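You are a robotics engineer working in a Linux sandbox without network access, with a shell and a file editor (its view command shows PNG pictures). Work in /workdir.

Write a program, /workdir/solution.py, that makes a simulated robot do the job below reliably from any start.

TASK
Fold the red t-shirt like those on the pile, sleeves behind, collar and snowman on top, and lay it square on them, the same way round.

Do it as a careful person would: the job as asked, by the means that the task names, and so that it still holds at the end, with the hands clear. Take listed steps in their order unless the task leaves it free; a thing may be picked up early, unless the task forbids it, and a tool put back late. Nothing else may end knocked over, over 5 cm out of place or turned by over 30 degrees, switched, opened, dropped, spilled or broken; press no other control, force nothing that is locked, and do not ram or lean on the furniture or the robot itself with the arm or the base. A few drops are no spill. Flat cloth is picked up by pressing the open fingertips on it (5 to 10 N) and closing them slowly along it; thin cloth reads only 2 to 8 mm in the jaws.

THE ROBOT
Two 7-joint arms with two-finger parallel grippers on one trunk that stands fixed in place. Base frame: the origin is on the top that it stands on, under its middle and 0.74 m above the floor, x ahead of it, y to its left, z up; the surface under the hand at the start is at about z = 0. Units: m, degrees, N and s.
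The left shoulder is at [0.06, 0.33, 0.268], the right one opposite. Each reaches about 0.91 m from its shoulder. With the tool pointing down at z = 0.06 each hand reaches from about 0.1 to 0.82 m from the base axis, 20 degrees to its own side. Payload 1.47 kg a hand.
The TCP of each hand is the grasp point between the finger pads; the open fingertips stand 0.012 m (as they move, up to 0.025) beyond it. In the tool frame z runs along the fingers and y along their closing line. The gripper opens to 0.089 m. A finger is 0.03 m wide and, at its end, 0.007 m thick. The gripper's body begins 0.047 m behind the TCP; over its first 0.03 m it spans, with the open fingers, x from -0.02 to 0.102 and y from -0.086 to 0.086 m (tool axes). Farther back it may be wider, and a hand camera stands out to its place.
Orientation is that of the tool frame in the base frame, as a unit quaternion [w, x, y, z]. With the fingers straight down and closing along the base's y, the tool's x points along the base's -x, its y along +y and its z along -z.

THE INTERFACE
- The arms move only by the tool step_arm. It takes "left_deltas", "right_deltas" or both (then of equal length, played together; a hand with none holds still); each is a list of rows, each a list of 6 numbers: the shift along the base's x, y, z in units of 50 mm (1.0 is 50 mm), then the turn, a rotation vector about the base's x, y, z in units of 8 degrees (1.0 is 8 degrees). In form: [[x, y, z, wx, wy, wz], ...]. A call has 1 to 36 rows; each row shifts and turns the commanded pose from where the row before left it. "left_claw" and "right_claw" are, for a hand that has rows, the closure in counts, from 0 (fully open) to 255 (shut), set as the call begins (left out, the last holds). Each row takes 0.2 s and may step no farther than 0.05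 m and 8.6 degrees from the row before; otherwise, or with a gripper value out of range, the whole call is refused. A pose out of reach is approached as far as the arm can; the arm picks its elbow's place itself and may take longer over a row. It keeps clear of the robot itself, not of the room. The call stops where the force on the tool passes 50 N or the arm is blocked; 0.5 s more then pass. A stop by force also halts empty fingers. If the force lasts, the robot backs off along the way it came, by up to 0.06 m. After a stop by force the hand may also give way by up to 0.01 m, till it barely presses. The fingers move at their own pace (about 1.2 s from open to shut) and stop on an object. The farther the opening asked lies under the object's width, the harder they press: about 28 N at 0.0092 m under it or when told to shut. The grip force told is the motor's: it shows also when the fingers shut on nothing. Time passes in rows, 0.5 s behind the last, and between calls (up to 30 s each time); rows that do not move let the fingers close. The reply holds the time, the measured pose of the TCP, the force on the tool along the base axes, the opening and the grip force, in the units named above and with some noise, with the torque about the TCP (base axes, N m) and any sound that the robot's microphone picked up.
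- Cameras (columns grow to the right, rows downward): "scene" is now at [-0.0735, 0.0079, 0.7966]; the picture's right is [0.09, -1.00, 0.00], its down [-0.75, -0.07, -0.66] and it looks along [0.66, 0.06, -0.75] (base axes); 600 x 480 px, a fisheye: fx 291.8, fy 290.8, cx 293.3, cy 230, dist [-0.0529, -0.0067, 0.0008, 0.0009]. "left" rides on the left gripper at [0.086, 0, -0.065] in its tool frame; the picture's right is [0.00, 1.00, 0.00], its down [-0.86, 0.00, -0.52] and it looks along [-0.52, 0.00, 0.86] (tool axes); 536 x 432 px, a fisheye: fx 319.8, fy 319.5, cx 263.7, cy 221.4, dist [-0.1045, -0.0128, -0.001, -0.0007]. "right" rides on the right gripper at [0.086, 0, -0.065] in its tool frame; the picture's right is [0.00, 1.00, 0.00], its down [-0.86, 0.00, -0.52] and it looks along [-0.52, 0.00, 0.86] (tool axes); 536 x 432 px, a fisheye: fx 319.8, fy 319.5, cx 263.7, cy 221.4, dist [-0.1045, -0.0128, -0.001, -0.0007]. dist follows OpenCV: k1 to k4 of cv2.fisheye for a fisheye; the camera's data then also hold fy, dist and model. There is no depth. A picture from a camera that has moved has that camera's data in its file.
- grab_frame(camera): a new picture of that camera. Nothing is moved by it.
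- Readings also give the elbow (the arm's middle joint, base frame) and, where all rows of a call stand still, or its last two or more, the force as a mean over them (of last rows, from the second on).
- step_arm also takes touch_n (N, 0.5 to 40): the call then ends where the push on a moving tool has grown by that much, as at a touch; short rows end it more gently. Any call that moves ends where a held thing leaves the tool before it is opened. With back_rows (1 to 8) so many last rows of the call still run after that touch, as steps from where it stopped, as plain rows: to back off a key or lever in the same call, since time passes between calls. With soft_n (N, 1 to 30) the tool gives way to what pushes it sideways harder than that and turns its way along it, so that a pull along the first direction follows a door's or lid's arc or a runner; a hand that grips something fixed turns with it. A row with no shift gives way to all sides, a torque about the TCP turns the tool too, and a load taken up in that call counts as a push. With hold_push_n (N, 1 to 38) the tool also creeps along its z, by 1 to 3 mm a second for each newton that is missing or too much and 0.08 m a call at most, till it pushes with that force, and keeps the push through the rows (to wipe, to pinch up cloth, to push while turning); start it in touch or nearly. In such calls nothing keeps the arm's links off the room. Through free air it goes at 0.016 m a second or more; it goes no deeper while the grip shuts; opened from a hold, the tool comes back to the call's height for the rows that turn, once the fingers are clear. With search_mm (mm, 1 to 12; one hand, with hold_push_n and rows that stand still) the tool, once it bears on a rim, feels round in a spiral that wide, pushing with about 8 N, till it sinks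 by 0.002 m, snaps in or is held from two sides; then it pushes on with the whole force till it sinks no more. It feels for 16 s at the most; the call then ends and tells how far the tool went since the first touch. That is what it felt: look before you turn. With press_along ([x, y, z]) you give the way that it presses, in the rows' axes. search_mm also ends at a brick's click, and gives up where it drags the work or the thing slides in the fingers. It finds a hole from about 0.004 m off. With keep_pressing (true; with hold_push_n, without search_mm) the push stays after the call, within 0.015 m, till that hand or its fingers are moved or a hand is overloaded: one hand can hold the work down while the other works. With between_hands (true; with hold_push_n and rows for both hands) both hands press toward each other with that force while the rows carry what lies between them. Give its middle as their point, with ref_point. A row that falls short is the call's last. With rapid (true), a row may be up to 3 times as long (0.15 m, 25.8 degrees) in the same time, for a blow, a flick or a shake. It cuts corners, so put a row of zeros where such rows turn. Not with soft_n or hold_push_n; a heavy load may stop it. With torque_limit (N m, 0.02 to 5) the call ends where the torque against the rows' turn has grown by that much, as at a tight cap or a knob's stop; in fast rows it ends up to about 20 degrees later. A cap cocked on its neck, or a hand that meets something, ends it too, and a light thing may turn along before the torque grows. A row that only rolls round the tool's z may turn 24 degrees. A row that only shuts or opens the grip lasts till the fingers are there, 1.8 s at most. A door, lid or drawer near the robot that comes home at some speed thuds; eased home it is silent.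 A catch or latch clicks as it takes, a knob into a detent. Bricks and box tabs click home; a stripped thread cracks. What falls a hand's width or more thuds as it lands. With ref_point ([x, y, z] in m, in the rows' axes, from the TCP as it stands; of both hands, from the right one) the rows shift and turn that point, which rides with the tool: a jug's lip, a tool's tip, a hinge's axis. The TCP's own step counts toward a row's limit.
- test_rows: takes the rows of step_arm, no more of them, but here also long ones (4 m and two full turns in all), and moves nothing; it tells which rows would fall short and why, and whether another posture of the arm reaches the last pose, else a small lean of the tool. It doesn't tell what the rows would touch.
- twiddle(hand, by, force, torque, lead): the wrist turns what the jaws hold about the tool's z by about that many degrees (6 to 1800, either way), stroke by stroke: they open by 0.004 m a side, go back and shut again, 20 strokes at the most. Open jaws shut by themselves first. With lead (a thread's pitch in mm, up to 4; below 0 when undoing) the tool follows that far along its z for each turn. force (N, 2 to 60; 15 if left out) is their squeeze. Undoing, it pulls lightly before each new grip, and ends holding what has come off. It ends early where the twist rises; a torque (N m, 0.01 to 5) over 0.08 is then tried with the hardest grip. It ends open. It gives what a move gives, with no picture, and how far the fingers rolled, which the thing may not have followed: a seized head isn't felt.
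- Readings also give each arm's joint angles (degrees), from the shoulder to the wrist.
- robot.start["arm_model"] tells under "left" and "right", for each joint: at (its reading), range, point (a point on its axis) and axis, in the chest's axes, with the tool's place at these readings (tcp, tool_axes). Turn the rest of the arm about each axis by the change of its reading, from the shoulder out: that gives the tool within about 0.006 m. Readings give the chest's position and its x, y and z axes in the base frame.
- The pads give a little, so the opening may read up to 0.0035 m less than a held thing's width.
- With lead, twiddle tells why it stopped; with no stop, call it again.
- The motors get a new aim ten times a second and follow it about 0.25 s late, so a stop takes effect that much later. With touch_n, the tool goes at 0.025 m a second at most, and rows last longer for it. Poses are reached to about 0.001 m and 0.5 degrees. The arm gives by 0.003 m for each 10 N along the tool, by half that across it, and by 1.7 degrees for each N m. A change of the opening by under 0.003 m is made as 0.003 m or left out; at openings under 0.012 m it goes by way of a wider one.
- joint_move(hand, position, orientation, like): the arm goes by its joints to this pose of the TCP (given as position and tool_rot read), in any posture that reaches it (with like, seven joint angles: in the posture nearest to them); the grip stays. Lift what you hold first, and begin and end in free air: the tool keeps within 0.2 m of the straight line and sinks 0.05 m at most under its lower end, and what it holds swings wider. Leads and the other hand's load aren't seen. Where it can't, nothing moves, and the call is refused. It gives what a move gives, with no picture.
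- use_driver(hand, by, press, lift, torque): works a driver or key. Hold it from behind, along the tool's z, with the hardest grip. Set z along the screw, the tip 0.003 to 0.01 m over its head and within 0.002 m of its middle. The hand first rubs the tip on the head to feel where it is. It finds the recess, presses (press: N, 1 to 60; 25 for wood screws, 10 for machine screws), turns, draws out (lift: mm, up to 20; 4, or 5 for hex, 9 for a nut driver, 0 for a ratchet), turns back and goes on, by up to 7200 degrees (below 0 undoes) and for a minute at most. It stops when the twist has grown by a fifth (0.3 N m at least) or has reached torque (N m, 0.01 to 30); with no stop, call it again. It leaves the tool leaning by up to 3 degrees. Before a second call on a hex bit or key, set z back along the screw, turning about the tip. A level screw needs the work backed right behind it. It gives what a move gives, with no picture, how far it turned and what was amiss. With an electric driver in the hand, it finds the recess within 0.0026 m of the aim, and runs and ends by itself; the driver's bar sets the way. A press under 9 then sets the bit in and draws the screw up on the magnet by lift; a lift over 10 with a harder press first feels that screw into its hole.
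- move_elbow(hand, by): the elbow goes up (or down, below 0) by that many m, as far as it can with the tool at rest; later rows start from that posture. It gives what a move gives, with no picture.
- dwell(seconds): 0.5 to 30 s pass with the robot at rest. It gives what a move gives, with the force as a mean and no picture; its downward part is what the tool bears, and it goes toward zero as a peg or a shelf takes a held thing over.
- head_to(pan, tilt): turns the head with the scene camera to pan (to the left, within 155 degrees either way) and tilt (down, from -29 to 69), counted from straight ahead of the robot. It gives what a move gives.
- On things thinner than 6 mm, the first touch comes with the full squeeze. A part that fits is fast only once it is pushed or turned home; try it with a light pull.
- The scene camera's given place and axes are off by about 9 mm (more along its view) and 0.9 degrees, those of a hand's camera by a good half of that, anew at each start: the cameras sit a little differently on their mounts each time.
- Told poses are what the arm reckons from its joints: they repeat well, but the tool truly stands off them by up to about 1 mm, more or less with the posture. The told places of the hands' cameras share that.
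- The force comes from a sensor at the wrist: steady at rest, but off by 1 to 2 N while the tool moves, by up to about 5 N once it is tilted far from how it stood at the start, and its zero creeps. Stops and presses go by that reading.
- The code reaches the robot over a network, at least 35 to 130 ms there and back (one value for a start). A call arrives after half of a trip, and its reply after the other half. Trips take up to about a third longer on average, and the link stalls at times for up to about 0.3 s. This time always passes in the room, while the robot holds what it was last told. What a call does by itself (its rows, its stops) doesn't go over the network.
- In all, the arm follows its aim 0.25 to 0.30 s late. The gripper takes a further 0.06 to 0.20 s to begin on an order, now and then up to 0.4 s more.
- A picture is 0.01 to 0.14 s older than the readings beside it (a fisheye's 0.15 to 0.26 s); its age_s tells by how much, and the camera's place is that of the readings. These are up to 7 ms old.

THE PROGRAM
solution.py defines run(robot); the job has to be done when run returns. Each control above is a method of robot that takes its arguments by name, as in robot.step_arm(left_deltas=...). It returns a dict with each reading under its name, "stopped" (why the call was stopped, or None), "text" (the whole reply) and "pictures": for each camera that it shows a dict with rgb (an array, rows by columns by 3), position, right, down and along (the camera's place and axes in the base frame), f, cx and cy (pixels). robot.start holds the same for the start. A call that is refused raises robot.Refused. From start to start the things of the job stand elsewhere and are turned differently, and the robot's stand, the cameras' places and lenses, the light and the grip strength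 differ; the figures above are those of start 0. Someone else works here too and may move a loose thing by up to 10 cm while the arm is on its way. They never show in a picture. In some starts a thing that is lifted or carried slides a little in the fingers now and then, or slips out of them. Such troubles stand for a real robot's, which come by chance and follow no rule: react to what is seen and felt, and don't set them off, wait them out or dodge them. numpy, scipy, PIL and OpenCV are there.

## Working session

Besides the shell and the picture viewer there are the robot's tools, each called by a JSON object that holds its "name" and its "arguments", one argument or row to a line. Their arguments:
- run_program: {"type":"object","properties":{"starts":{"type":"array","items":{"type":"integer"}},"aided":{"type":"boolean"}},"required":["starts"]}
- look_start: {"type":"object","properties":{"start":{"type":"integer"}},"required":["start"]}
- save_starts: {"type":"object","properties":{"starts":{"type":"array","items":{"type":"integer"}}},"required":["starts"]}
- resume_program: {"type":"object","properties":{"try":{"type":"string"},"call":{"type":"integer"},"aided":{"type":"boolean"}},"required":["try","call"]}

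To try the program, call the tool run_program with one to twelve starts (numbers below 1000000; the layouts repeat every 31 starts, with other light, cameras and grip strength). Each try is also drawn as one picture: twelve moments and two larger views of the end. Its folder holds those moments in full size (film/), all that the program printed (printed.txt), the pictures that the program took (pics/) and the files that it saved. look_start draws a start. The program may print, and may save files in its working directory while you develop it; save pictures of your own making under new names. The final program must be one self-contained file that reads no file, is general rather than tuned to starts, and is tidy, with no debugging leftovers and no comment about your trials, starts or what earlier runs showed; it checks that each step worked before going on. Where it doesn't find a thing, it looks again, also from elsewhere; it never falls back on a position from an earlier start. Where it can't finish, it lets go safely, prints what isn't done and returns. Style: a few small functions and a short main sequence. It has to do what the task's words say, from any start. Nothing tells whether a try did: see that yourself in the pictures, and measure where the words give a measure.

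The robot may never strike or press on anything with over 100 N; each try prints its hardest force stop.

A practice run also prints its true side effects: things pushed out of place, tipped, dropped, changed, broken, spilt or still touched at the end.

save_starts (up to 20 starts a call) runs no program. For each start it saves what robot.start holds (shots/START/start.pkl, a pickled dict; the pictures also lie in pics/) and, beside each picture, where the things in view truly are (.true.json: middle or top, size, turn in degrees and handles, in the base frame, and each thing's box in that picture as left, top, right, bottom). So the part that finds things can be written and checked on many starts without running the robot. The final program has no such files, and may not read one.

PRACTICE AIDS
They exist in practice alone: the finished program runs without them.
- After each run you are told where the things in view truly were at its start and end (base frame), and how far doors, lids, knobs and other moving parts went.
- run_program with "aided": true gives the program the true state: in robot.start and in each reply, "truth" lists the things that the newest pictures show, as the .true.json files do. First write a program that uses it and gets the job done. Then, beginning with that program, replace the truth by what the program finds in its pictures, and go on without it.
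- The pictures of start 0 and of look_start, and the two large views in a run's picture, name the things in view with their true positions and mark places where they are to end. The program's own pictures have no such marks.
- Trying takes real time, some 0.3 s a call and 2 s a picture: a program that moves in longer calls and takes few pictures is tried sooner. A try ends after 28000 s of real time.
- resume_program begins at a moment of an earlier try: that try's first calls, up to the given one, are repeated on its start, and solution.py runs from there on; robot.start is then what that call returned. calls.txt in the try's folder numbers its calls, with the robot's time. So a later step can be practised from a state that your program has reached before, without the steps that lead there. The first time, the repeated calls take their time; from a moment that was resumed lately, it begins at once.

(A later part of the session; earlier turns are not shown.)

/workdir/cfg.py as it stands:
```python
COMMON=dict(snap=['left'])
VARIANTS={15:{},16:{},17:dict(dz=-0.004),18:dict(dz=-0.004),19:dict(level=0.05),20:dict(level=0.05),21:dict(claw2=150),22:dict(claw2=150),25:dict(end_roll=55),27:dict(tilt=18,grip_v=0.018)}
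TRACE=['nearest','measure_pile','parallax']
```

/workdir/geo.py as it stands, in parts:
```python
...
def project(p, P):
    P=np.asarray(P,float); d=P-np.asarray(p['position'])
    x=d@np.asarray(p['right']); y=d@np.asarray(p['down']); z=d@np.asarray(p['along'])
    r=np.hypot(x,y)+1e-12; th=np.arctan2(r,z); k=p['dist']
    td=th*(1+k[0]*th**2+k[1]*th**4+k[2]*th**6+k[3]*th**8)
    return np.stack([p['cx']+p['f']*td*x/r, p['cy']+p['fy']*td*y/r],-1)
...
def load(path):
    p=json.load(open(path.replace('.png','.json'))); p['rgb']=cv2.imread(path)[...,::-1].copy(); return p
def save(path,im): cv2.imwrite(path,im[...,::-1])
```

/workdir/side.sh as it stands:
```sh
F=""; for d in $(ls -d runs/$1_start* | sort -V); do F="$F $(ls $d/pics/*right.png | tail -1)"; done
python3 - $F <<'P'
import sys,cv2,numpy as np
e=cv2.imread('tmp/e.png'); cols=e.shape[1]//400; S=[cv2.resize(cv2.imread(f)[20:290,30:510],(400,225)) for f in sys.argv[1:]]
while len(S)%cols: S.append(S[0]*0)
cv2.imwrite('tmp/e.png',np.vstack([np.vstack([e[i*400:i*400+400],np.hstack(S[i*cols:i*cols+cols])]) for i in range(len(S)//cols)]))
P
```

```bash
cd /workdir && python3 ev.py 016 && sh side.sh 016; grep -n "" runs/016_start22/log.txt | cut -c1-260 | grep -v "   T " | head -80
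```

```text
== runs/016_start16 {'snap': ['left']} ['real 806']
  strip [0.271, 0.017] yaw=0.9 L=0.386 W=0.166 span=0.170 rag=0.002 motif=[-0.079, -0.003] top=0.012
   strip hem v [(-34, 2), (28, 2)] slv [-52, 47] top 0.021
  c [15, -7] corners [[105, -74], [92, 91], [-87, 64], [-63, -102]] hem [[-69, -59, 71], [-75, 21, 69]] slv [[-23, -26], [-45, -2]] neck [-84, -19, 63] top 0.097
== runs/016_start18 {'dz': -0.004} ['real 903']
  strip [0.271, 0.012] yaw=0.8 L=0.389 W=0.161 span=0.164 rag=0.003 motif=[-0.08, 0.002] top=0.012
   strip hem v [(-28, 2), (14, 1)] slv [-24, 48] top 0.023
  c [1, 1] corners [[89, 83], [-89, 86], [-78, -94], [87, -72]] hem [[-93, -54, 64], [-78, 25, 75]] slv [[-28, -17], [-62, 10]] neck [-98, 9, 63] top 0.097
== runs/016_start20 {'level': 0.05} ['real 941']
  strip [0.269, 0.015] yaw=1.9 L=0.385 W=0.158 span=0.165 rag=0.004 motif=[-0.081, 0.004] top=0.012
   strip hem v [(-34, 2), (23, 2)] slv [-27, 44] top 0.023
  c [10, 1] corners [[103, -66], [91, 81], [-90, 85], [-64, -96]] hem [[-70, -59, 67], [-73, 17, 68]] slv [[-18, 0], [-46, 24]] neck [-88, 1, 63] top 0.096
== runs/016_start21 {'claw2': 150} ['real 872']
  strip [0.271, 0.019] yaw=1.9 L=0.386 W=0.172 span=0.176 rag=0.002 motif=[-0.079, -0.003] top=0.012
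   strip hem v [(-34, 2), (36, 1)] slv [-33, 32] top 0.023
  c [-3, 0] corners [[85, -79], [85, 92], [-96, 83], [-79, -111]] hem [[-90, -83, 65], [-96, 38, 70]] slv [[-52, 12], [-61, -4]] neck [-99, 2, 67] top 0.099
== runs/016_start22 {'claw2': 150} ['real 970']
  strip [0.27, 0.018] yaw=1.9 L=0.387 W=0.164 span=0.167 rag=0.002 motif=[-0.08, -0.0] top=0.012
   strip hem v [(-33, 2), (35, 2)] slv [-35, 48] top 0.021
  c [-2, -4] corners [[84, -80], [88, 80], [-92, 87], [-71, -111]] hem [[-88, -76, 64], [-93, 32, 69]] slv [[-42, -30], [-67, 0]] neck [-99, 2, 65] top 0.1
== runs/016_start25 {'end_roll': 55} ['real 925']
  strip [0.266, 0.015] yaw=0.8 L=0.388 W=0.161 span=0.169 rag=0.004 motif=[-0.073, -0.001] top=0.012
   strip hem v [(-29, 2), (29, 2)] slv [-30, 50] top 0.027
  c [-3, 0] corners [[88, -75], [78, 91], [-91, 84], [-87, -94]] hem [[-101, -53, 66], [-97, 39, 73]] slv [[-48, -10], [-41, 29]] neck [-100, -18, 73] top 0.108
== runs/016_start27 {'tilt': 18, 'grip_v': 0.018} ['real 845']
  strip [0.266, 0.016] yaw=0.2 L=0.378 W=0.162 span=0.173 rag=0.006 motif=[-0.075, -0.004] top=0.012
   strip hem v [(-28, 2), (46, 2)] slv [-16, 46] top 0.033
  c [7, 0] corners [[96, -78], [90, 93], [-82, 87], [-81, -92]] hem [[-91, -52, 63], [-80, 36, 73]] slv [[-38, -5], [-42, 16]] neck [-92, -18, 67] top 0.1
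1:variant {'snap': ['left'], 'claw2': 150}
2:1 head_to t=1.6  | l [0.383,0.08,0.301] Fz0.2 w0.0887 g0.1 q[40,-14,-2,119,0,74,-142] | r [0.416,-0.203,0.296] Fz-0.1 w0.0887 g0.1 q[80,-32,-48,124,-24,80,-139]
3:2 joint_move t=5.2  | l [0.383,0.08,0.301] Fz0.1 w0.0887 g0.2 q[40,-14,-2,119,0,74,-142] | r [0.36,-0.3,0.27] Fz-0.1 w0.0887 g0.0 q[6,-35,0,141,0,74,6]
4:3 step_arm t=6.1  | l [0.383,0.08,0.301] Fz0.0 w0.0887 g0.2 q[40,-14,-2,119,0,74,-142] | r [0.36,-0.3,0.27] Fz-0.3 w0.0887 g0.1 q[6,-35,0,141,0,74,6]
5:5 joint_move t=9.2  | l [0.243,0.04,0.39] Fz0.3 w0.0887 g0.0 q[48,-39,1,129,14,74,-43] | r [0.36,-0.3,0.27] Fz-0.3 w0.0887 g0.1 q[6,-35,0,141,0,74,6]
6:8 joint_move t=15.3  | l [0.244,-0.077,0.389] Fz0.0 w0.0887 g0.1 q[66,13,4,72,-8,113,159] | r [0.36,-0.3,0.27] Fz-0.3 w0.0887 g0.1 q[6,-35,0,141,0,74,6]
7:11 joint_move t=18.1  | l [0.243,0.083,0.389] Fz0.5 w0.0887 g0.0 q[56,-17,4,107,-9,108,149] | r [0.36,-0.3,0.27] Fz-0.4 w0.0887 g0.0 q[6,-35,0,141,0,74,6]
8:   nearest c=[0.266, -0.026] yaw=4.7 L=0.398 W=0.299 span=0.473 rag=0.088 motif=[-0.079, 0.0] top=0.003
9:   nearest c=[0.256, -0.031] yaw=4.8 L=0.398 W=0.298 span=0.473 rag=0.088 motif=[-0.078, -0.0] top=0.003
10:   nearest c=[0.255, -0.03] yaw=4.8 L=0.396 W=0.296 span=0.470 rag=0.087 motif=[-0.078, -0.001] top=0.003
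11:   parallax [ 0.0048 -0.0025 -0.0009]
12:15 joint_move t=21.8  | l [0.276,-0.059,0.372] Fz-0.3 w0.0887 g0.0 q[65,18,-7,68,4,118,146] | r [0.36,-0.3,0.27] Fz-0.4 w0.0887 g0.1 q[6,-35,0,141,0,74,6]
13:18 joint_move t=25.3  | l [0.306,0.242,0.372] Fz-0.2 w0.0887 g0.1 q[13,-23,13,115,-8,110,110] | r [0.36,-0.3,0.27] Fz-0.4 w0.0887 g0.1 q[6,-35,0,141,0,74,6]
14:21 joint_move t=27.9  | l [0.352,0.218,0.355] Fz-0.1 w0.0887 g0.1 q[12,-10,14,106,-8,110,111] | r [0.36,-0.3,0.27] Fz-0.3 w0.0887 g0.1 q[6,-35,0,141,0,74,6]
15:24 joint_move t=31.2  | l [0.342,0.348,0.355] Fz-0.3 w0.0887 g0.0 q[-7,-21,15,117,-13,105,91] | r [0.36,-0.3,0.27] Fz0.0 w0.0887 g0.1 q[6,-35,0,141,0,74,6]
16:   nearest c=[0.324, 0.367] yaw=0.1 L=0.189 W=0.165 span=0.174 rag=0.005 motif=[0.016, 0.004] top=0.050
17:   nearest c=[0.323, 0.369] yaw=0.4 L=0.189 W=0.165 span=0.173 rag=0.004 motif=[0.017, -0.001] top=0.050
18:   parallax [-0.008]
19:   nearest c=[0.323, 0.369] yaw=0.4 L=0.189 W=0.165 span=0.173 rag=0.004 motif=[0.017, -0.001] top=0.050
20:   measure_pile c=[0.323, 0.369] yaw=0.4 L=0.189 W=0.165 span=0.173 rag=0.004 motif=[0.017, -0.001] top=0.058
21:27 joint_move t=36.2  | l [0.244,-0.077,0.39] Fz0.1 w0.0887 g0.0 q[70,13,0,72,-7,113,158] | r [0.36,-0.3,0.27] Fz-0.1 w0.0887 g0.2 q[6,-35,0,141,0,74,6]
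22:   nearest c=[0.261, -0.029] yaw=4.7 L=0.398 W=0.298 span=0.474 rag=0.088 motif=[-0.078, -0.001] top=0.003
23:30 joint_move t=40.5  | l [0.436,-0.097,0.14] Fz-0.1 w0.0887 g0.0 q[47,24,2,100,-1,56,54] | r [0.36,-0.3,0.27] Fz-0.2 w0.0887 g0.1 q[6,-35,0,141,0,74,6]
24:31 joint_move t=42.5  | l [0.436,-0.097,0.14] Fz0.1 w0.0887 g0.0 q[47,24,2,100,-1,56,54] | r [0.124,-0.123,0.14] Fz-0.5 w0.0887 g0.1 q[64,-41,-3,166,12,64,51]
25:32 step_arm t=44.2  | l [0.437,-0.097,0.034] Fz0.3 w0.0411 g0.0 q[47,34,2,104,-1,42,54] | r [0.126,-0.123,0.033] Fz-0.2 w0.0415 g0.1 q[68,-18,-4,173,20,35,41]
26:33 step_arm t=46.3  | l [0.438,-0.098,0.026] Fz6.9 w0.0415 g1.1 q[47,35,2,104,-2,41,54] | r [0.126,-0.122,0.029] Fz6.9 w0.0422 g1.2 q[68,-16,-4,173,21,33,41]
27:34 step_arm t=49.1  | l [0.438,-0.099,0.027] Fz7.2 w0.0041 g25.8 q[47,35,2,104,-1,41,54] | r [0.126,-0.122,0.03] Fz6.4 w0.0037 g25.8 q[68,-17,-4,172,21,34,41]
29:36 step_arm t=50.9  | l [0.432,-0.065,0.114] Fz0.0 w0.0037 g26.4 q[45,21,2,108,-1,51,53] | r [0.121,-0.094,0.118] Fz0.2 w0.0037 g25.8 q[65,-31,0,164,16,56,50]
31:   PILE [[0.322, 0.366], 0.0]
32:38 step_arm t=54.1  | l [0.442,-0.01,0.351] Fz-0.6 w0.0037 g25.8 q[40,7,2,88,0,85,42] | r [0.129,-0.011,0.349] Fz-0.3 w0.0037 g25.8 q[66,-25,1,122,14,90,66]
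34:40 step_arm t=58.3  | l [0.441,0.14,0.176] Fz0.0 w0.0037 g25.8 q[32,-5,-5,131,0,54,27] | r [0.127,0.14,0.177] Fz0.2 w0.0037 g25.5 q[68,7,8,118,15,60,68]
36:42 step_arm t=62.8  | l [0.441,-0.058,0.045] Fz0.3 w0.0037 g25.7 q[52,46,2,81,-19,79,61] | r [0.128,-0.057,0.046] Fz0.3 w0.0037 g25.7 q[70,-14,0,169,44,26,28]
38:44 step_arm t=64.4  | l [0.44,-0.058,0.045] Fz0.2 w0.0296 g0.0 q[52,46,2,81,-19,79,61] | r [0.128,-0.058,0.046] Fz0.1 w0.0296 g0.1 q[70,-14,0,169,46,26,27]
40:46 step_arm t=66.6  | l [0.441,-0.058,0.16] Fz0.2 w0.0296 g0.2 q[39,18,8,106,-3,57,48] | r [0.128,-0.058,0.16] Fz0.0 w0.0296 g0.0 q[58,-29,8,155,20,62,54]
42:48 joint_move t=68.6  | l [0.441,-0.058,0.16] Fz0.0 w0.0296 g0.1 q[39,18,8,106,-3,57,48] | r [0.36,-0.3,0.27] Fz-0.4 w0.0296 g0.0 q[5,-35,0,141,0,74,6]
43:49 step_arm t=70.7  | l [0.441,-0.058,0.16] Fz0.2 w0.0887 g0.0 q[39,18,8,106,-3,57,48] | r [0.36,-0.3,0.27] Fz-0.1 w0.0887 g0.1 q[5,-35,0,141,0,74,6]
44:50 joint_move t=72.8  | l [0.353,0.221,0.355] Fz-0.3 w0.0887 g0.1 q[8,-10,18,106,-7,110,110] | r [0.36,-0.3,0.27] Fz0.1 w0.0887 g0.0 q[5,-35,0,141,0,74,6]
45:53 joint_move t=76.2  | l [0.343,0.35,0.354] Fz-0.2 w0.0887 g0.0 q[-7,-21,14,117,-14,105,91] | r [0.36,-0.3,0.27] Fz-0.1 w0.0887 g0.1 q[5,-35,0,141,0,74,6]
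46:   nearest c=[0.323, 0.367] yaw=0.1 L=0.189 W=0.165 span=0.174 rag=0.005 motif=[0.017, 0.003] top=0.050
47:   nearest c=[0.323, 0.369] yaw=0.5 L=0.189 W=0.165 span=0.174 rag=0.005 motif=[0.017, -0.001] top=0.050
48:   parallax [-0.0081]
49:   nearest c=[0.323, 0.369] yaw=0.5 L=0.189 W=0.165 span=0.174 rag=0.005 motif=[0.017, -0.001] top=0.050
50:   measure_pile c=[0.323, 0.369] yaw=0.5 L=0.189 W=0.165 span=0.174 rag=0.005 motif=[0.017, -0.001] top=0.058
51:56 joint_move t=81.0  | l [0.272,-0.044,0.329] Fz0.2 w0.0887 g0.0 q[64,6,2,92,-8,101,155] | r [0.36,-0.3,0.27] Fz0.0 w0.0887 g0.0 q[5,-35,0,141,0,74,6]
52:   nearest c=[0.27, 0.018] yaw=1.9 L=0.387 W=0.164 span=0.167 rag=0.002 motif=[-0.08, -0.0] top=0.012
53:59 joint_move t=85.5  | l [0.266,0.134,0.16] Fz0.5 w0.0887 g0.1 q[40,-36,2,161,6,52,129] | r [0.36,-0.3,0.27] Fz-0.1 w0.0887 g0.0 q[5,-35,0,141,0,74,6]
54:60 joint_move t=87.5  | l [0.266,0.134,0.16] Fz0.4 w0.0887 g0.1 q[40,-36,2,161,6,52,129] | r [0.271,-0.037,0.16] Fz0.0 w0.0887 g0.0 q[60,-24,-10,157,12,35,-51]
55:61 step_arm t=89.7  | l [0.276,0.075,0.04] Fz-0.1 w0.0367 g0.0 q[42,-4,8,160,11,20,131] | r [0.28,-0.038,0.039] Fz0.1 w0.0367 g0.1 q[97,1,-44,156,85,18,-120]
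56:62 step_arm t=91.8  | l [0.276,0.074,0.029] Fz6.6 w0.0371 g0.4 q[42,-1,8,160,11,18,131] | r [0.28,-0.037,0.032] Fz8.0 w0.0371 g1.0 q[96,4,-43,155,90,19,-124]
57:63 step_arm t=93.9  | l [0.277,0.074,0.031] Fz7.0 w0.0061 g15.6 q[42,-1,8,160,11,17,131] | r [0.281,-0.036,0.032] Fz7.9 w0.0065 g17.2 q[96,4,-43,155,89,20,-124]
59:65 step_arm t=97.3  | l [0.274,0.076,0.268] Fz-0.2 w0.0061 g15.6 q[40,-32,6,140,7,68,135] | r [0.278,-0.038,0.268] Fz-0.3 w0.0065 g16.7 q[58,-38,-12,150,15,49,-53]
61:67 step_arm t=101.5  | l [0.233,0.424,0.271] Fz-0.2 w0.0048 g25.7 q[20,-10,-35,126,-11,117,82] | r [0.234,0.312,0.271] Fz0.1 w0.0051 g26.0 q[65,38,-13,73,68,85,-39]
63:69 step_arm t=103.2  | l [0.233,0.424,0.233] Fz0.1 w0.0044 g25.8 q[20,-7,-35,130,-10,111,81] | r [0.234,0.313,0.232] Fz-0.3 w0.0051 g26.0 q[67,40,-14,76,69,83,-42]
65:71 step_arm t=106.1  | l [0.33,0.426,0.208] Fz-0.4 w0.0044 g26.3 q[19,2,-35,120,-4,100,77] | r [0.33,0.313,0.207] Fz-0.1 w0.0051 g25.8 q[61,50,-16,59,62,84,-45]
67:73 step_arm t=109.5  | l [0.413,0.425,0.103] Fz0.1 w0.0041 g26.6 q[19,23,-36,115,8,82,70] | r [0.414,0.314,0.102] Fz0.4 w0.0048 g26.1 q[59,64,-20,48,60,75,-53]
69:75 step_arm t=111.1  | l [0.413,0.425,0.103] Fz0.0 w0.0299 g0.3 q[19,23,-36,115,8,82,70] | r [0.414,0.314,0.102] Fz-0.2 w0.0299 g0.0 q[59,64,-20,48,60,76,-52]
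71:77 step_arm t=113.3  | l [0.413,0.426,0.207] Fz-0.3 w0.0299 g0.0 q[23,-2,-37,120,-1,82,77] | r [0.414,0.313,0.207] Fz0.3 w0.0299 g0.1 q[65,53,-27,53,56,76,-50]
73:79 step_arm t=117.0  | l [0.414,0.426,0.208] Fz-0.3 w0.0299 g0.0 q[23,-2,-37,120,-1,82,77] | r [0.35,-0.048,0.25] Fz-0.2 w0.0299 g0.1 q[75,-28,-34,140,-1,49,-48]
75:81 joint_move t=119.3  | l [0.414,0.426,0.208] Fz-0.4 w0.0299 g0.1 q[23,-2,-37,120,-1,82,77] | r [0.36,-0.299,0.271] Fz0.1 w0.0299 g0.1 q[6,-35,0,141,0,74,6]
76:82 step_arm t=122.2  | l [0.414,0.426,0.207] Fz-0.3 w0.0887 g0.1 q[23,-2,-37,120,-1,82,77] | r [0.36,-0.3,0.27] Fz-0.2 w0.0887 g0.0 q[6,-35,0,141,0,74,6]
77:83 joint_move t=125.1  | l [0.353,0.221,0.355] Fz0.0 w0.0887 g0.1 q[9,-10,17,106,-7,110,111] | r [0.36,-0.3,0.27] Fz-0.2 w0.0887 g0.1 q[6,-35,0,141,0,74,6]
78:86 joint_move t=128.4  | l [0.343,0.35,0.355] Fz-0.1 w0.0887 g0.0 q[-7,-21,14,116,-13,105,91] | r [0.36,-0.3,0.27] Fz0.0 w0.0887 g0.1 q[6,-35,0,141,0,74,6]
79:   nearest c=[0.311, 0.37] yaw=1.7 L=0.213 W=0.179 span=0.210 rag=0.024 motif=[0.013, 0.006] top=0.058
80:   nearest c=[0.31, 0.364] yaw=1.0 L=0.213 W=0.175 span=0.209 rag=0.025 motif=[0.013, 0.003] top=0.058
81:   parallax [-0.026]
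82:   nearest c=[0.313, 0.366] yaw=0.9 L=0.202 W=0.167 span=0.199 rag=0.023 motif=[0.012, 0.003] top=0.076
83:   measure_pile c=[0.313, 0.366] yaw=0.9 L=0.202 W=0.167 span=0.199 rag=0.023 motif=[0.012, 0.003] top=0.084
84:90 joint_move t=134.3  | l [0.343,0.35,0.355] Fz-0.1 w0.0887 g0.0 q[-7,-21,14,116,-13,105,91] | r [0.322,0.126,0.2] Fz0.2 w0.0887 g0.1 q[18,16,18,131,-85,-38,41]
85:91 step_arm t=136.4  | l [0.343,0.35,0.355] Fz-0.1 w0.0887 g0.1 q[-7,-21,14,116,-13,105,91] | r [0.322,0.166,0.06] Fz0.0 w0.0887 g0.2 q[27,44,15,130,-52,-48,-1]
87:real 970
```

View /workdir/tmp/e.png

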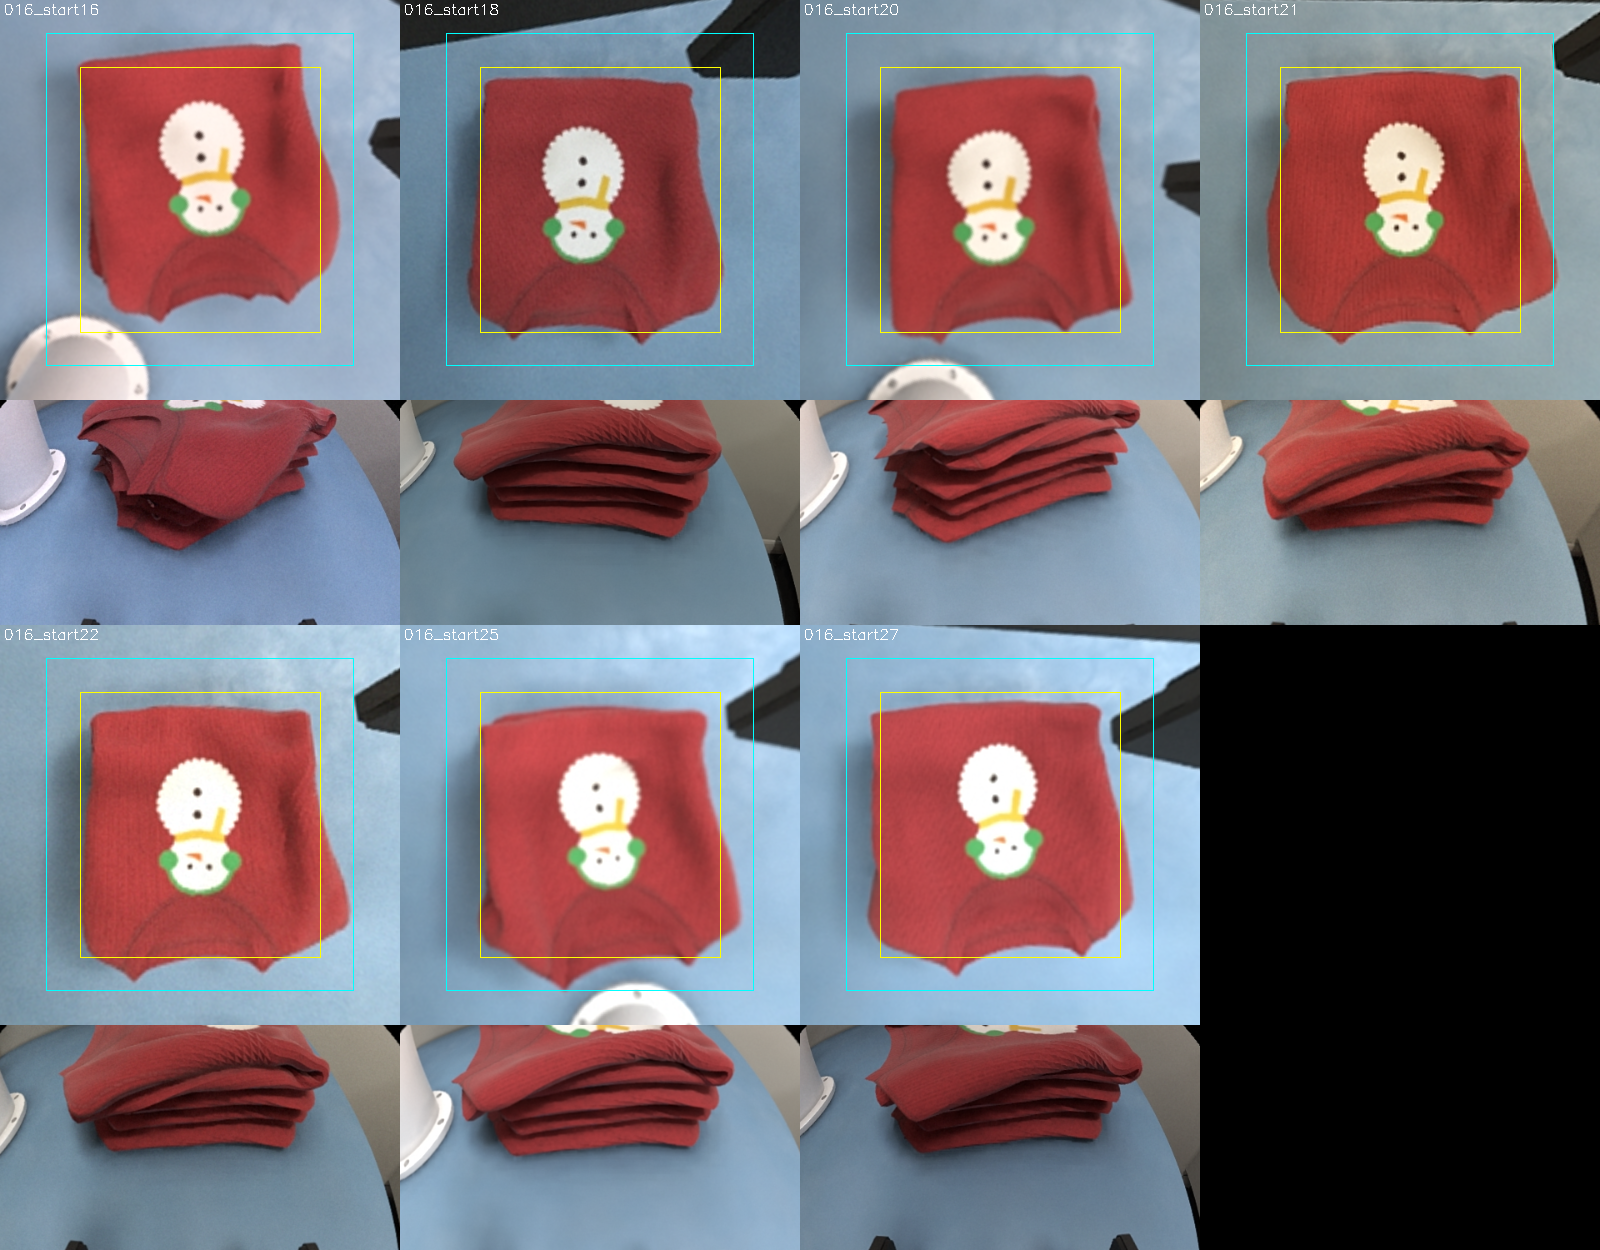

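```bash
cd /workdir && cat dry.py mont.py; F=""; for s in 015_start17 016_start16 016_start18 016_start20 016_start21 016_start22 016_start25 016_start27; do n=$(grep -B3 "top=0.012" runs/$s/log.txt | grep joint_move | tail -1 | cut -d' ' -f1); F="$F runs/$s/pics/$(printf %03d $((n+2)))_left.png"; done; python3 mont.py 4 400 $F
```

```text
import sys,numpy as np,pickle,mock,sol
from k3 import piles
from sol import Garment
exec(open("cfg.py").read()); P0=dict(getattr(sol,'P',{}))
def go(i,verbose=False,pile=None):
    if P0: sol.P.update(P0); sol.P.update(COMMON); sol.P.update(VARIANTS.get(i,{}))
    c,al=pile or piles[i]
    P=Garment(np.array(c),al,0.189,0.166,0.173,0.004,np.array(c),0.061)
    dy=0.05 if i==1 else 0
    shirt=Garment(np.array([0.262,-0.029+dy]),5,0.397,0.3,0.472,0.088,np.array([0.18,-0.03+dy]),0.003)
    strip=Garment(np.array([0.272,0.015]),0,0.39,0.162,0.166,0.004,np.array([0.19,0.015]),0.012)
    def garments(picture,z):
        if z>0.03:
            return [sol.replace(P,motif=P.centre+(picture['position'][:2]-P.centre)*(P.top-z)/(P.top-picture['position'][2]))]
        return [shirt if z<0.008 else strip]
    sol.garments=garments
    r=mock.Robot(pickle.load(open(f'shots/{i}/start.pkl','rb')),verbose); sol.run(r)
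    return f"{i} {c} {al} t={r.t:.0f} "+str({k:(round(float(v),3),n) for k,(v,n) in r.worst.items() if v<0.04 and not(k[1:]=='lim' and v>0.006) and not(k=='rfar' and v>0.01) and not(k=='arms' and v>0.018)})
if __name__=='__main__':
    L=[int(a) for a in sys.argv[1:]] or range(31)
    for i in L: print(go(i,len(L)==1),flush=True)
import sys,glob,cv2,numpy as np,os
def mont(files,out,cols=3,w=600,h=480):
    rows=(len(files)+cols-1)//cols
    W=np.zeros((rows*h,cols*w,3),np.uint8)
    for i,f in enumerate(files):
        im=cv2.imread(f); s=min(w/im.shape[1],h/im.shape[0]); im=cv2.resize(im,None,fx=s,fy=s,interpolation=cv2.INTER_AREA if s<1 else cv2.INTER_CUBIC)
        cv2.putText(im,os.path.basename(f),(3,14),0,0.5,(0,255,255),1)
        W[i//cols*h:i//cols*h+im.shape[0],i%cols*w:i%cols*w+im.shape[1]]=im
    cv2.imwrite(out,W)
if __name__=='__main__':
    mont(sys.argv[3:],'tmp/m.png',int(sys.argv[1]),int(sys.argv[2]),int(int(sys.argv[2])*.8))[ WARN:0@0.009] global loadsave.cpp:275 findDecoder imread_('runs/015_start17/pics/052_left.png'): can't open/read file: check file path/integrity
Traceback (most recent call last):
  File "/workdir/mont.py", line 11, in <module>
    mont(sys.argv[3:],'tmp/m.png',int(sys.argv[1]),int(sys.argv[2]),int(int(sys.argv[2])*.8))
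    ~~~~^^^^^^^^^^^^^^^^^^^^^^^^^^^^^^^^^^^^^^^^^^^^^^^^^^^^^^^^^^^^^^^^^^^^^^^^^^^^^^^^^^^^^
  File "/workdir/mont.py", line 6, in mont
    im=cv2.imread(f); s=min(w/im.shape[1],h/im.shape[0]); im=cv2.resize(im,None,fx=s,fy=s,interpolation=cv2.INTER_AREA if s<1 else cv2.INTER_CUBIC)
                              ^^^^^^^^
AttributeError: 'NoneType' object has no attribute 'shape'
```

View /workdir/tmp/m.png

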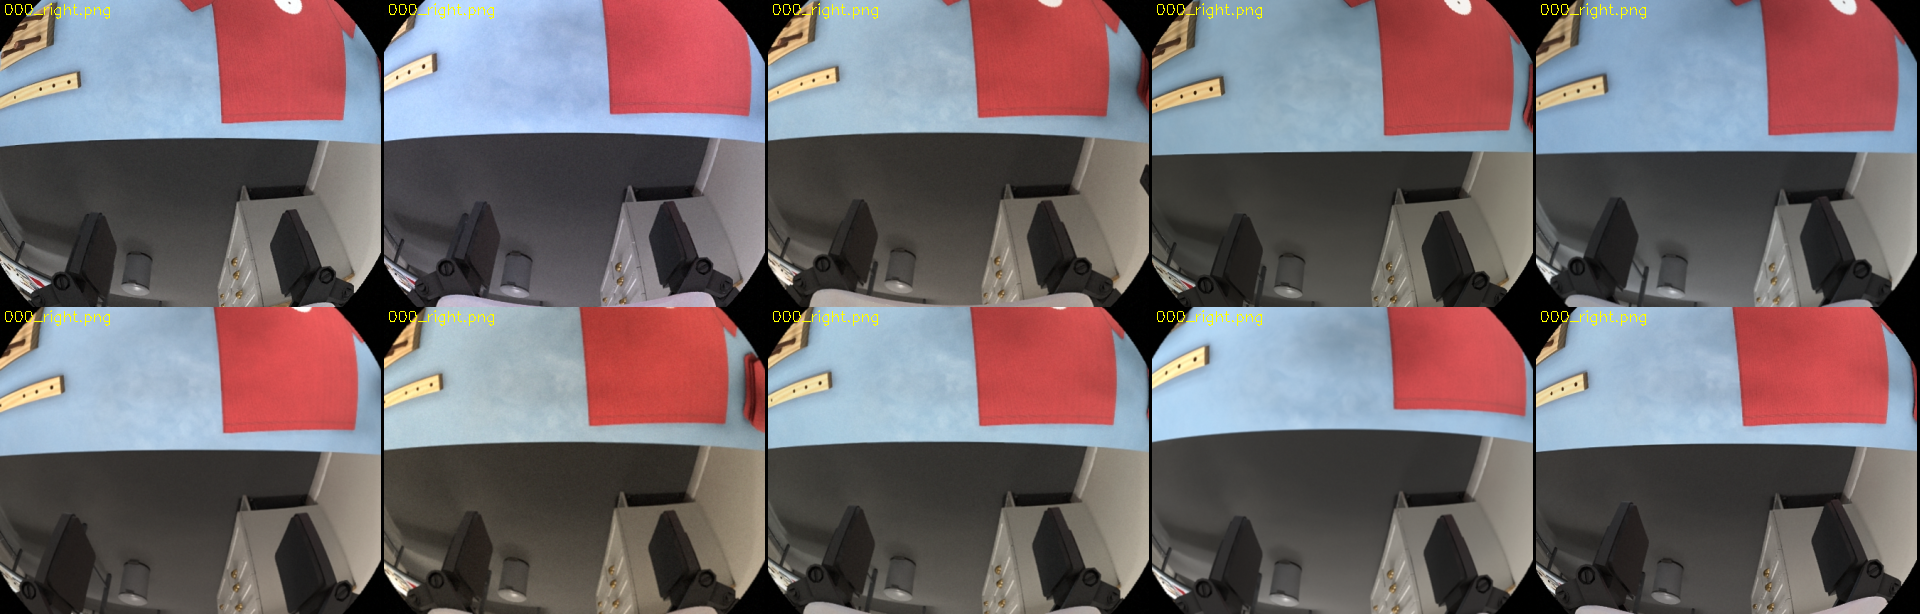

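```bash
cd /workdir && cat > strips.py <<'E'
import sys,glob,json,numpy as np,cv2,geo
ims=[]
for pat in sys.argv[1:]:
  for d in sorted(glob.glob(f'runs/{pat}_start*' if '_' not in pat else f'runs/{pat}'),key=lambda d:int(d.split('start')[1])):
    for f in sorted(glob.glob(d+'/pics/*left.json')):
        j=json.load(open(f))
        if abs(j['position'][2]-0.42)<0.008 and j['along'][2]<-0.9:
            p=geo.load(f[:-4]+'png'); U,V=np.meshgrid(np.arange(0.5,0.04,-0.001),np.arange(0.16,-0.13,-0.001),indexing='ij')
            uv=geo.project(p,np.dstack([U,V,np.full_like(U,0.012)])).astype(np.float32)
            im=cv2.remap(p['rgb'],uv[...,0],uv[...,1],cv2.INTER_CUBIC); cv2.putText(im,d[5:]+' '+f.split('/')[-1][:3],(3,14),0,0.5,(255,255,255),1); ims.append(im)
cols=min(5,len(ims))
while len(ims)%cols: ims.append(ims[0]*0)
geo.save('tmp/s.png',np.vstack([np.hstack(ims[i:i+cols]) for i in range(0,len(ims),cols)]))
E
python3 strips.py 015 016
```

```text
(no output)
```

View /workdir/tmp/s.png

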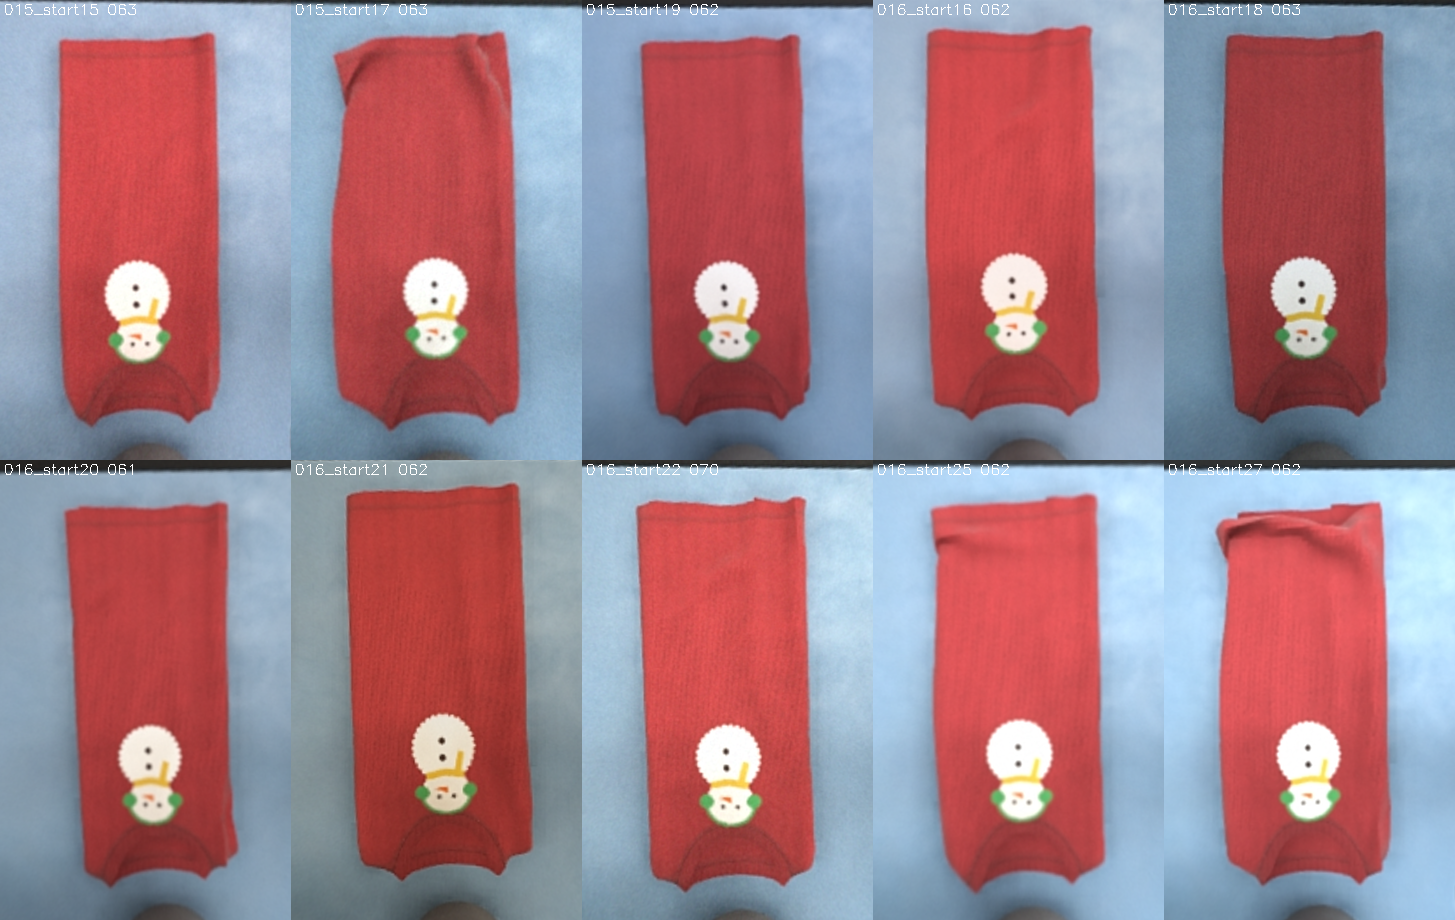

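```bash
cd /workdir && ls runs/016_start27/pics/*left.png | tr '\n' ' '; F=""; for s in 016_start27 015_start17 016_start20; do n=$(grep -m1 "g25\.\|g26\.\|g24\." runs/$s/log.txt | cut -d' ' -f1); L=$(ls runs/$s/pics/*left.png | awk -F/ -v n=$n '{k=substr($4,1,3)+0; if(k>n) print}' | head -5); F="$F $L"; done; python3 mont.py 5 380 $F; for s in 016_start27 015_start17 016_start25 016_start20 016_start22 016_start18; do echo $s; grep "step_arm" runs/$s/log.txt | sed -n 3,5p | sed 's/q\[[^]]*\]//g'; grep "   T " runs/$s/log.txt | head -4 | sed 's/.*own_corners=//' ; done
```

```text
runs/016_start27/pics/000_left.png runs/016_start27/pics/008_left.png runs/016_start27/pics/012_left.png runs/016_start27/pics/015_left.png runs/016_start27/pics/019_left.png runs/016_start27/pics/023_left.png runs/016_start27/pics/026_left.png runs/016_start27/pics/034_left.png runs/016_start27/pics/036_left.png runs/016_start27/pics/039_left.png runs/016_start27/pics/041_left.png runs/016_start27/pics/044_left.png runs/016_start27/pics/046_left.png runs/016_start27/pics/048_left.png runs/016_start27/pics/055_left.png runs/016_start27/pics/058_left.png runs/016_start27/pics/062_left.png runs/016_start27/pics/070_left.png runs/016_start27/pics/072_left.png runs/016_start27/pics/075_left.png runs/016_start27/pics/077_left.png runs/016_start27/pics/079_left.png runs/016_start27/pics/082_left.png runs/016_start27/pics/084_left.png runs/016_start27/pics/086_left.png runs/016_start27/pics/089_left.png runs/016_start27/pics/095_left.png runs/016_start27/pics/098_left.png 016_start27
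27 step_arm t=37.3  | l [0.437,-0.099,0.026] Fz6.6 w0.042 g1.3  | r [0.128,-0.124,0.028] Fz7.2 w0.0416 g0.7 
28 step_arm t=39.5  | l [0.437,-0.1,0.027] Fz7.0 w0.004 g16.6  | r [0.128,-0.124,0.029] Fz6.2 w0.0048 g27.8 
30 step_arm t=41.1  | l [0.431,-0.065,0.115] Fz-0.3 w0.004 g17.2  | r [0.122,-0.097,0.118] Fz-0.1 w0.0048 g27.7 
[[0.471,-0.146,0.002],[0.451,0.117,0.002],[0.139,0.172,0.003],[0.168,-0.25,0.003]] neck=[0.08,-0.064,0.002]
[[0.463,-0.07,0.049],[0.442,0.106,0.002],[0.129,0.158,0.003],[0.163,-0.161,0.001]] neck=[0.074,-0.067,0.038]
[[0.472,-0.023,0.281],[0.451,0.001,0.111],[0.169,0.015,0.032],[0.164,-0.031,0.198]] neck=[0.086,-0.011,0.258]
[[0.47,0.125,0.111],[0.448,0.085,0.002],[0.194,0.027,0.001],[0.163,0.117,0.029]] neck=[0.083,0.148,0.089]
015_start17
27 step_arm t=39.9  | l [0.433,-0.101,0.026] Fz6.9 w0.0415 g0.7  | r [0.123,-0.123,0.029] Fz6.4 w0.0425 g1.3 
28 step_arm t=45.5  | l [0.433,-0.101,0.027] Fz7.4 w0.0047 g7.8  | r [0.124,-0.123,0.03] Fz7.7 w0.0037 g27.6 
30 step_arm t=47.2  | l [0.429,-0.068,0.115] Fz0.1 w0.0043 g6.7  | r [0.118,-0.096,0.118] Fz-0.3 w0.0037 g28.1 
[[0.472,-0.147,0.002],[0.451,0.117,0.002],[0.139,0.173,0.003],[0.168,-0.249,0.003]] neck=[0.079,-0.063,0.002]
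[[0.464,-0.066,0.045],[0.443,0.107,0.002],[0.131,0.159,0.003],[0.165,-0.157,0.001]] neck=[0.075,-0.061,0.046]
[[0.476,-0.016,0.279],[0.453,0.005,0.11],[0.167,0.006,0.033],[0.17,-0.035,0.196]] neck=[0.089,-0.006,0.264]
[[0.475,0.132,0.108],[0.454,0.085,0.002],[0.174,0.014,0.002],[0.169,0.116,0.027]] neck=[0.088,0.133,0.096]
016_start25
27 step_arm t=39.4  | l [0.436,-0.1,0.026] Fz6.7 w0.0423 g0.0  | r [0.128,-0.124,0.029] Fz6.8 w0.0415 g0.0 
28 step_arm t=44.9  | l [0.437,-0.1,0.027] Fz7.4 w0.0043 g6.8  | r [0.128,-0.124,0.03] Fz9.3 w0.0043 g7.1 
30 step_arm t=46.6  | l [0.432,-0.066,0.115] Fz-0.3 w0.0041 g5.0  | r [0.124,-0.097,0.118] Fz0.1 w0.0043 g7.2 
[[0.472,-0.145,0.002],[0.45,0.118,0.002],[0.138,0.172,0.003],[0.169,-0.25,0.003]] neck=[0.079,-0.064,0.002]
[[0.466,-0.07,0.049],[0.445,0.109,0.002],[0.132,0.157,0.002],[0.166,-0.158,0.001]] neck=[0.077,-0.067,0.036]
[[0.473,-0.021,0.282],[0.458,-0.008,0.106],[0.166,0.009,0.028],[0.166,-0.03,0.194]] neck=[0.085,-0.011,0.256]
[[0.473,0.127,0.112],[0.459,0.069,0.002],[0.187,0.016,0.001],[0.166,0.115,0.025]] neck=[0.086,0.148,0.087]
016_start20
27 step_arm t=36.6  | l [0.437,-0.097,0.026] Fz6.9 w0.0424 g0.5  | r [0.127,-0.125,0.029] Fz6.5 w0.042 g0.5 
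28 step_arm t=39.2  | l [0.437,-0.098,0.027] Fz6.0 w0.0041 g21.8  | r [0.128,-0.124,0.03] Fz6.3 w0.0048 g22.6 
30 step_arm t=40.8  | l [0.433,-0.065,0.115] Fz-0.5 w0.0041 g22.3  | r [0.122,-0.098,0.117] Fz0.0 w0.0048 g21.6 
[[0.473,-0.142,0.002],[0.453,0.115,0.002],[0.142,0.174,0.003],[0.169,-0.25,0.003]] neck=[0.081,-0.062,0.002]
[[0.461,-0.056,0.048],[0.444,0.11,0.003],[0.132,0.161,0.002],[0.165,-0.169,0.001]] neck=[0.075,-0.065,0.035]
[[0.47,-0.017,0.28],[0.468,-0.003,0.107],[0.163,0.008,0.027],[0.16,-0.034,0.194]] neck=[0.086,-0.012,0.255]
[[0.47,0.133,0.108],[0.467,0.08,0.002],[0.185,0.02,0.001],[0.159,0.112,0.025]] neck=[0.087,0.133,0.083]
016_start22
33 step_arm t=46.3  | l [0.438,-0.098,0.026] Fz6.9 w0.0415 g1.1  | r [0.126,-0.122,0.029] Fz6.9 w0.0422 g1.2 
34 step_arm t=49.1  | l [0.438,-0.099,0.027] Fz7.2 w0.0041 g25.8  | r [0.126,-0.122,0.03] Fz6.4 w0.0037 g25.8 
36 step_arm t=50.9  | l [0.432,-0.065,0.114] Fz0.0 w0.0037 g26.4  | r [0.121,-0.094,0.118] Fz0.2 w0.0037 g25.8 
[[0.471,-0.144,0.002],[0.45,0.117,0.002],[0.138,0.173,0.003],[0.167,-0.249,0.003]] neck=[0.079,-0.064,0.002]
[[0.461,-0.058,0.048],[0.443,0.11,0.003],[0.131,0.161,0.002],[0.162,-0.158,0.001]] neck=[0.074,-0.062,0.038]
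[[0.472,-0.016,0.284],[0.469,-0.002,0.11],[0.164,0.011,0.03],[0.165,-0.029,0.196]] neck=[0.085,-0.013,0.258]
[[0.47,0.134,0.109],[0.465,0.076,0.002],[0.181,0.014,0.001],[0.164,0.115,0.025]] neck=[0.085,0.133,0.086]
016_start18
27 step_arm t=39.6  | l [0.438,-0.1,0.025] Fz7.6 w0.0424 g0.4  | r [0.127,-0.124,0.029] Fz6.6 w0.0424 g1.1 
28 step_arm t=45.3  | l [0.438,-0.101,0.026] Fz6.6 w0.0041 g9.8  | r [0.127,-0.123,0.03] Fz7.1 w0.0041 g27.7 
30 step_arm t=47.1  | l [0.433,-0.066,0.114] Fz-0.3 w0.0036 g9.8  | r [0.122,-0.096,0.118] Fz-0.5 w0.0041 g27.5 
[[0.472,-0.145,0.002],[0.451,0.117,0.002],[0.139,0.174,0.003],[0.167,-0.249,0.003]] neck=[0.08,-0.063,0.002]
[[0.464,-0.068,0.047],[0.442,0.112,0.002],[0.129,0.161,0.002],[0.165,-0.16,0.001]] neck=[0.075,-0.064,0.039]
[[0.471,-0.018,0.281],[0.463,-0.021,0.104],[0.161,0.013,0.03],[0.166,-0.034,0.198]] neck=[0.087,-0.016,0.258]
[[0.471,0.133,0.109],[0.461,0.061,0.002],[0.191,0.025,0.001],[0.166,0.115,0.028]] neck=[0.085,0.137,0.088]
```

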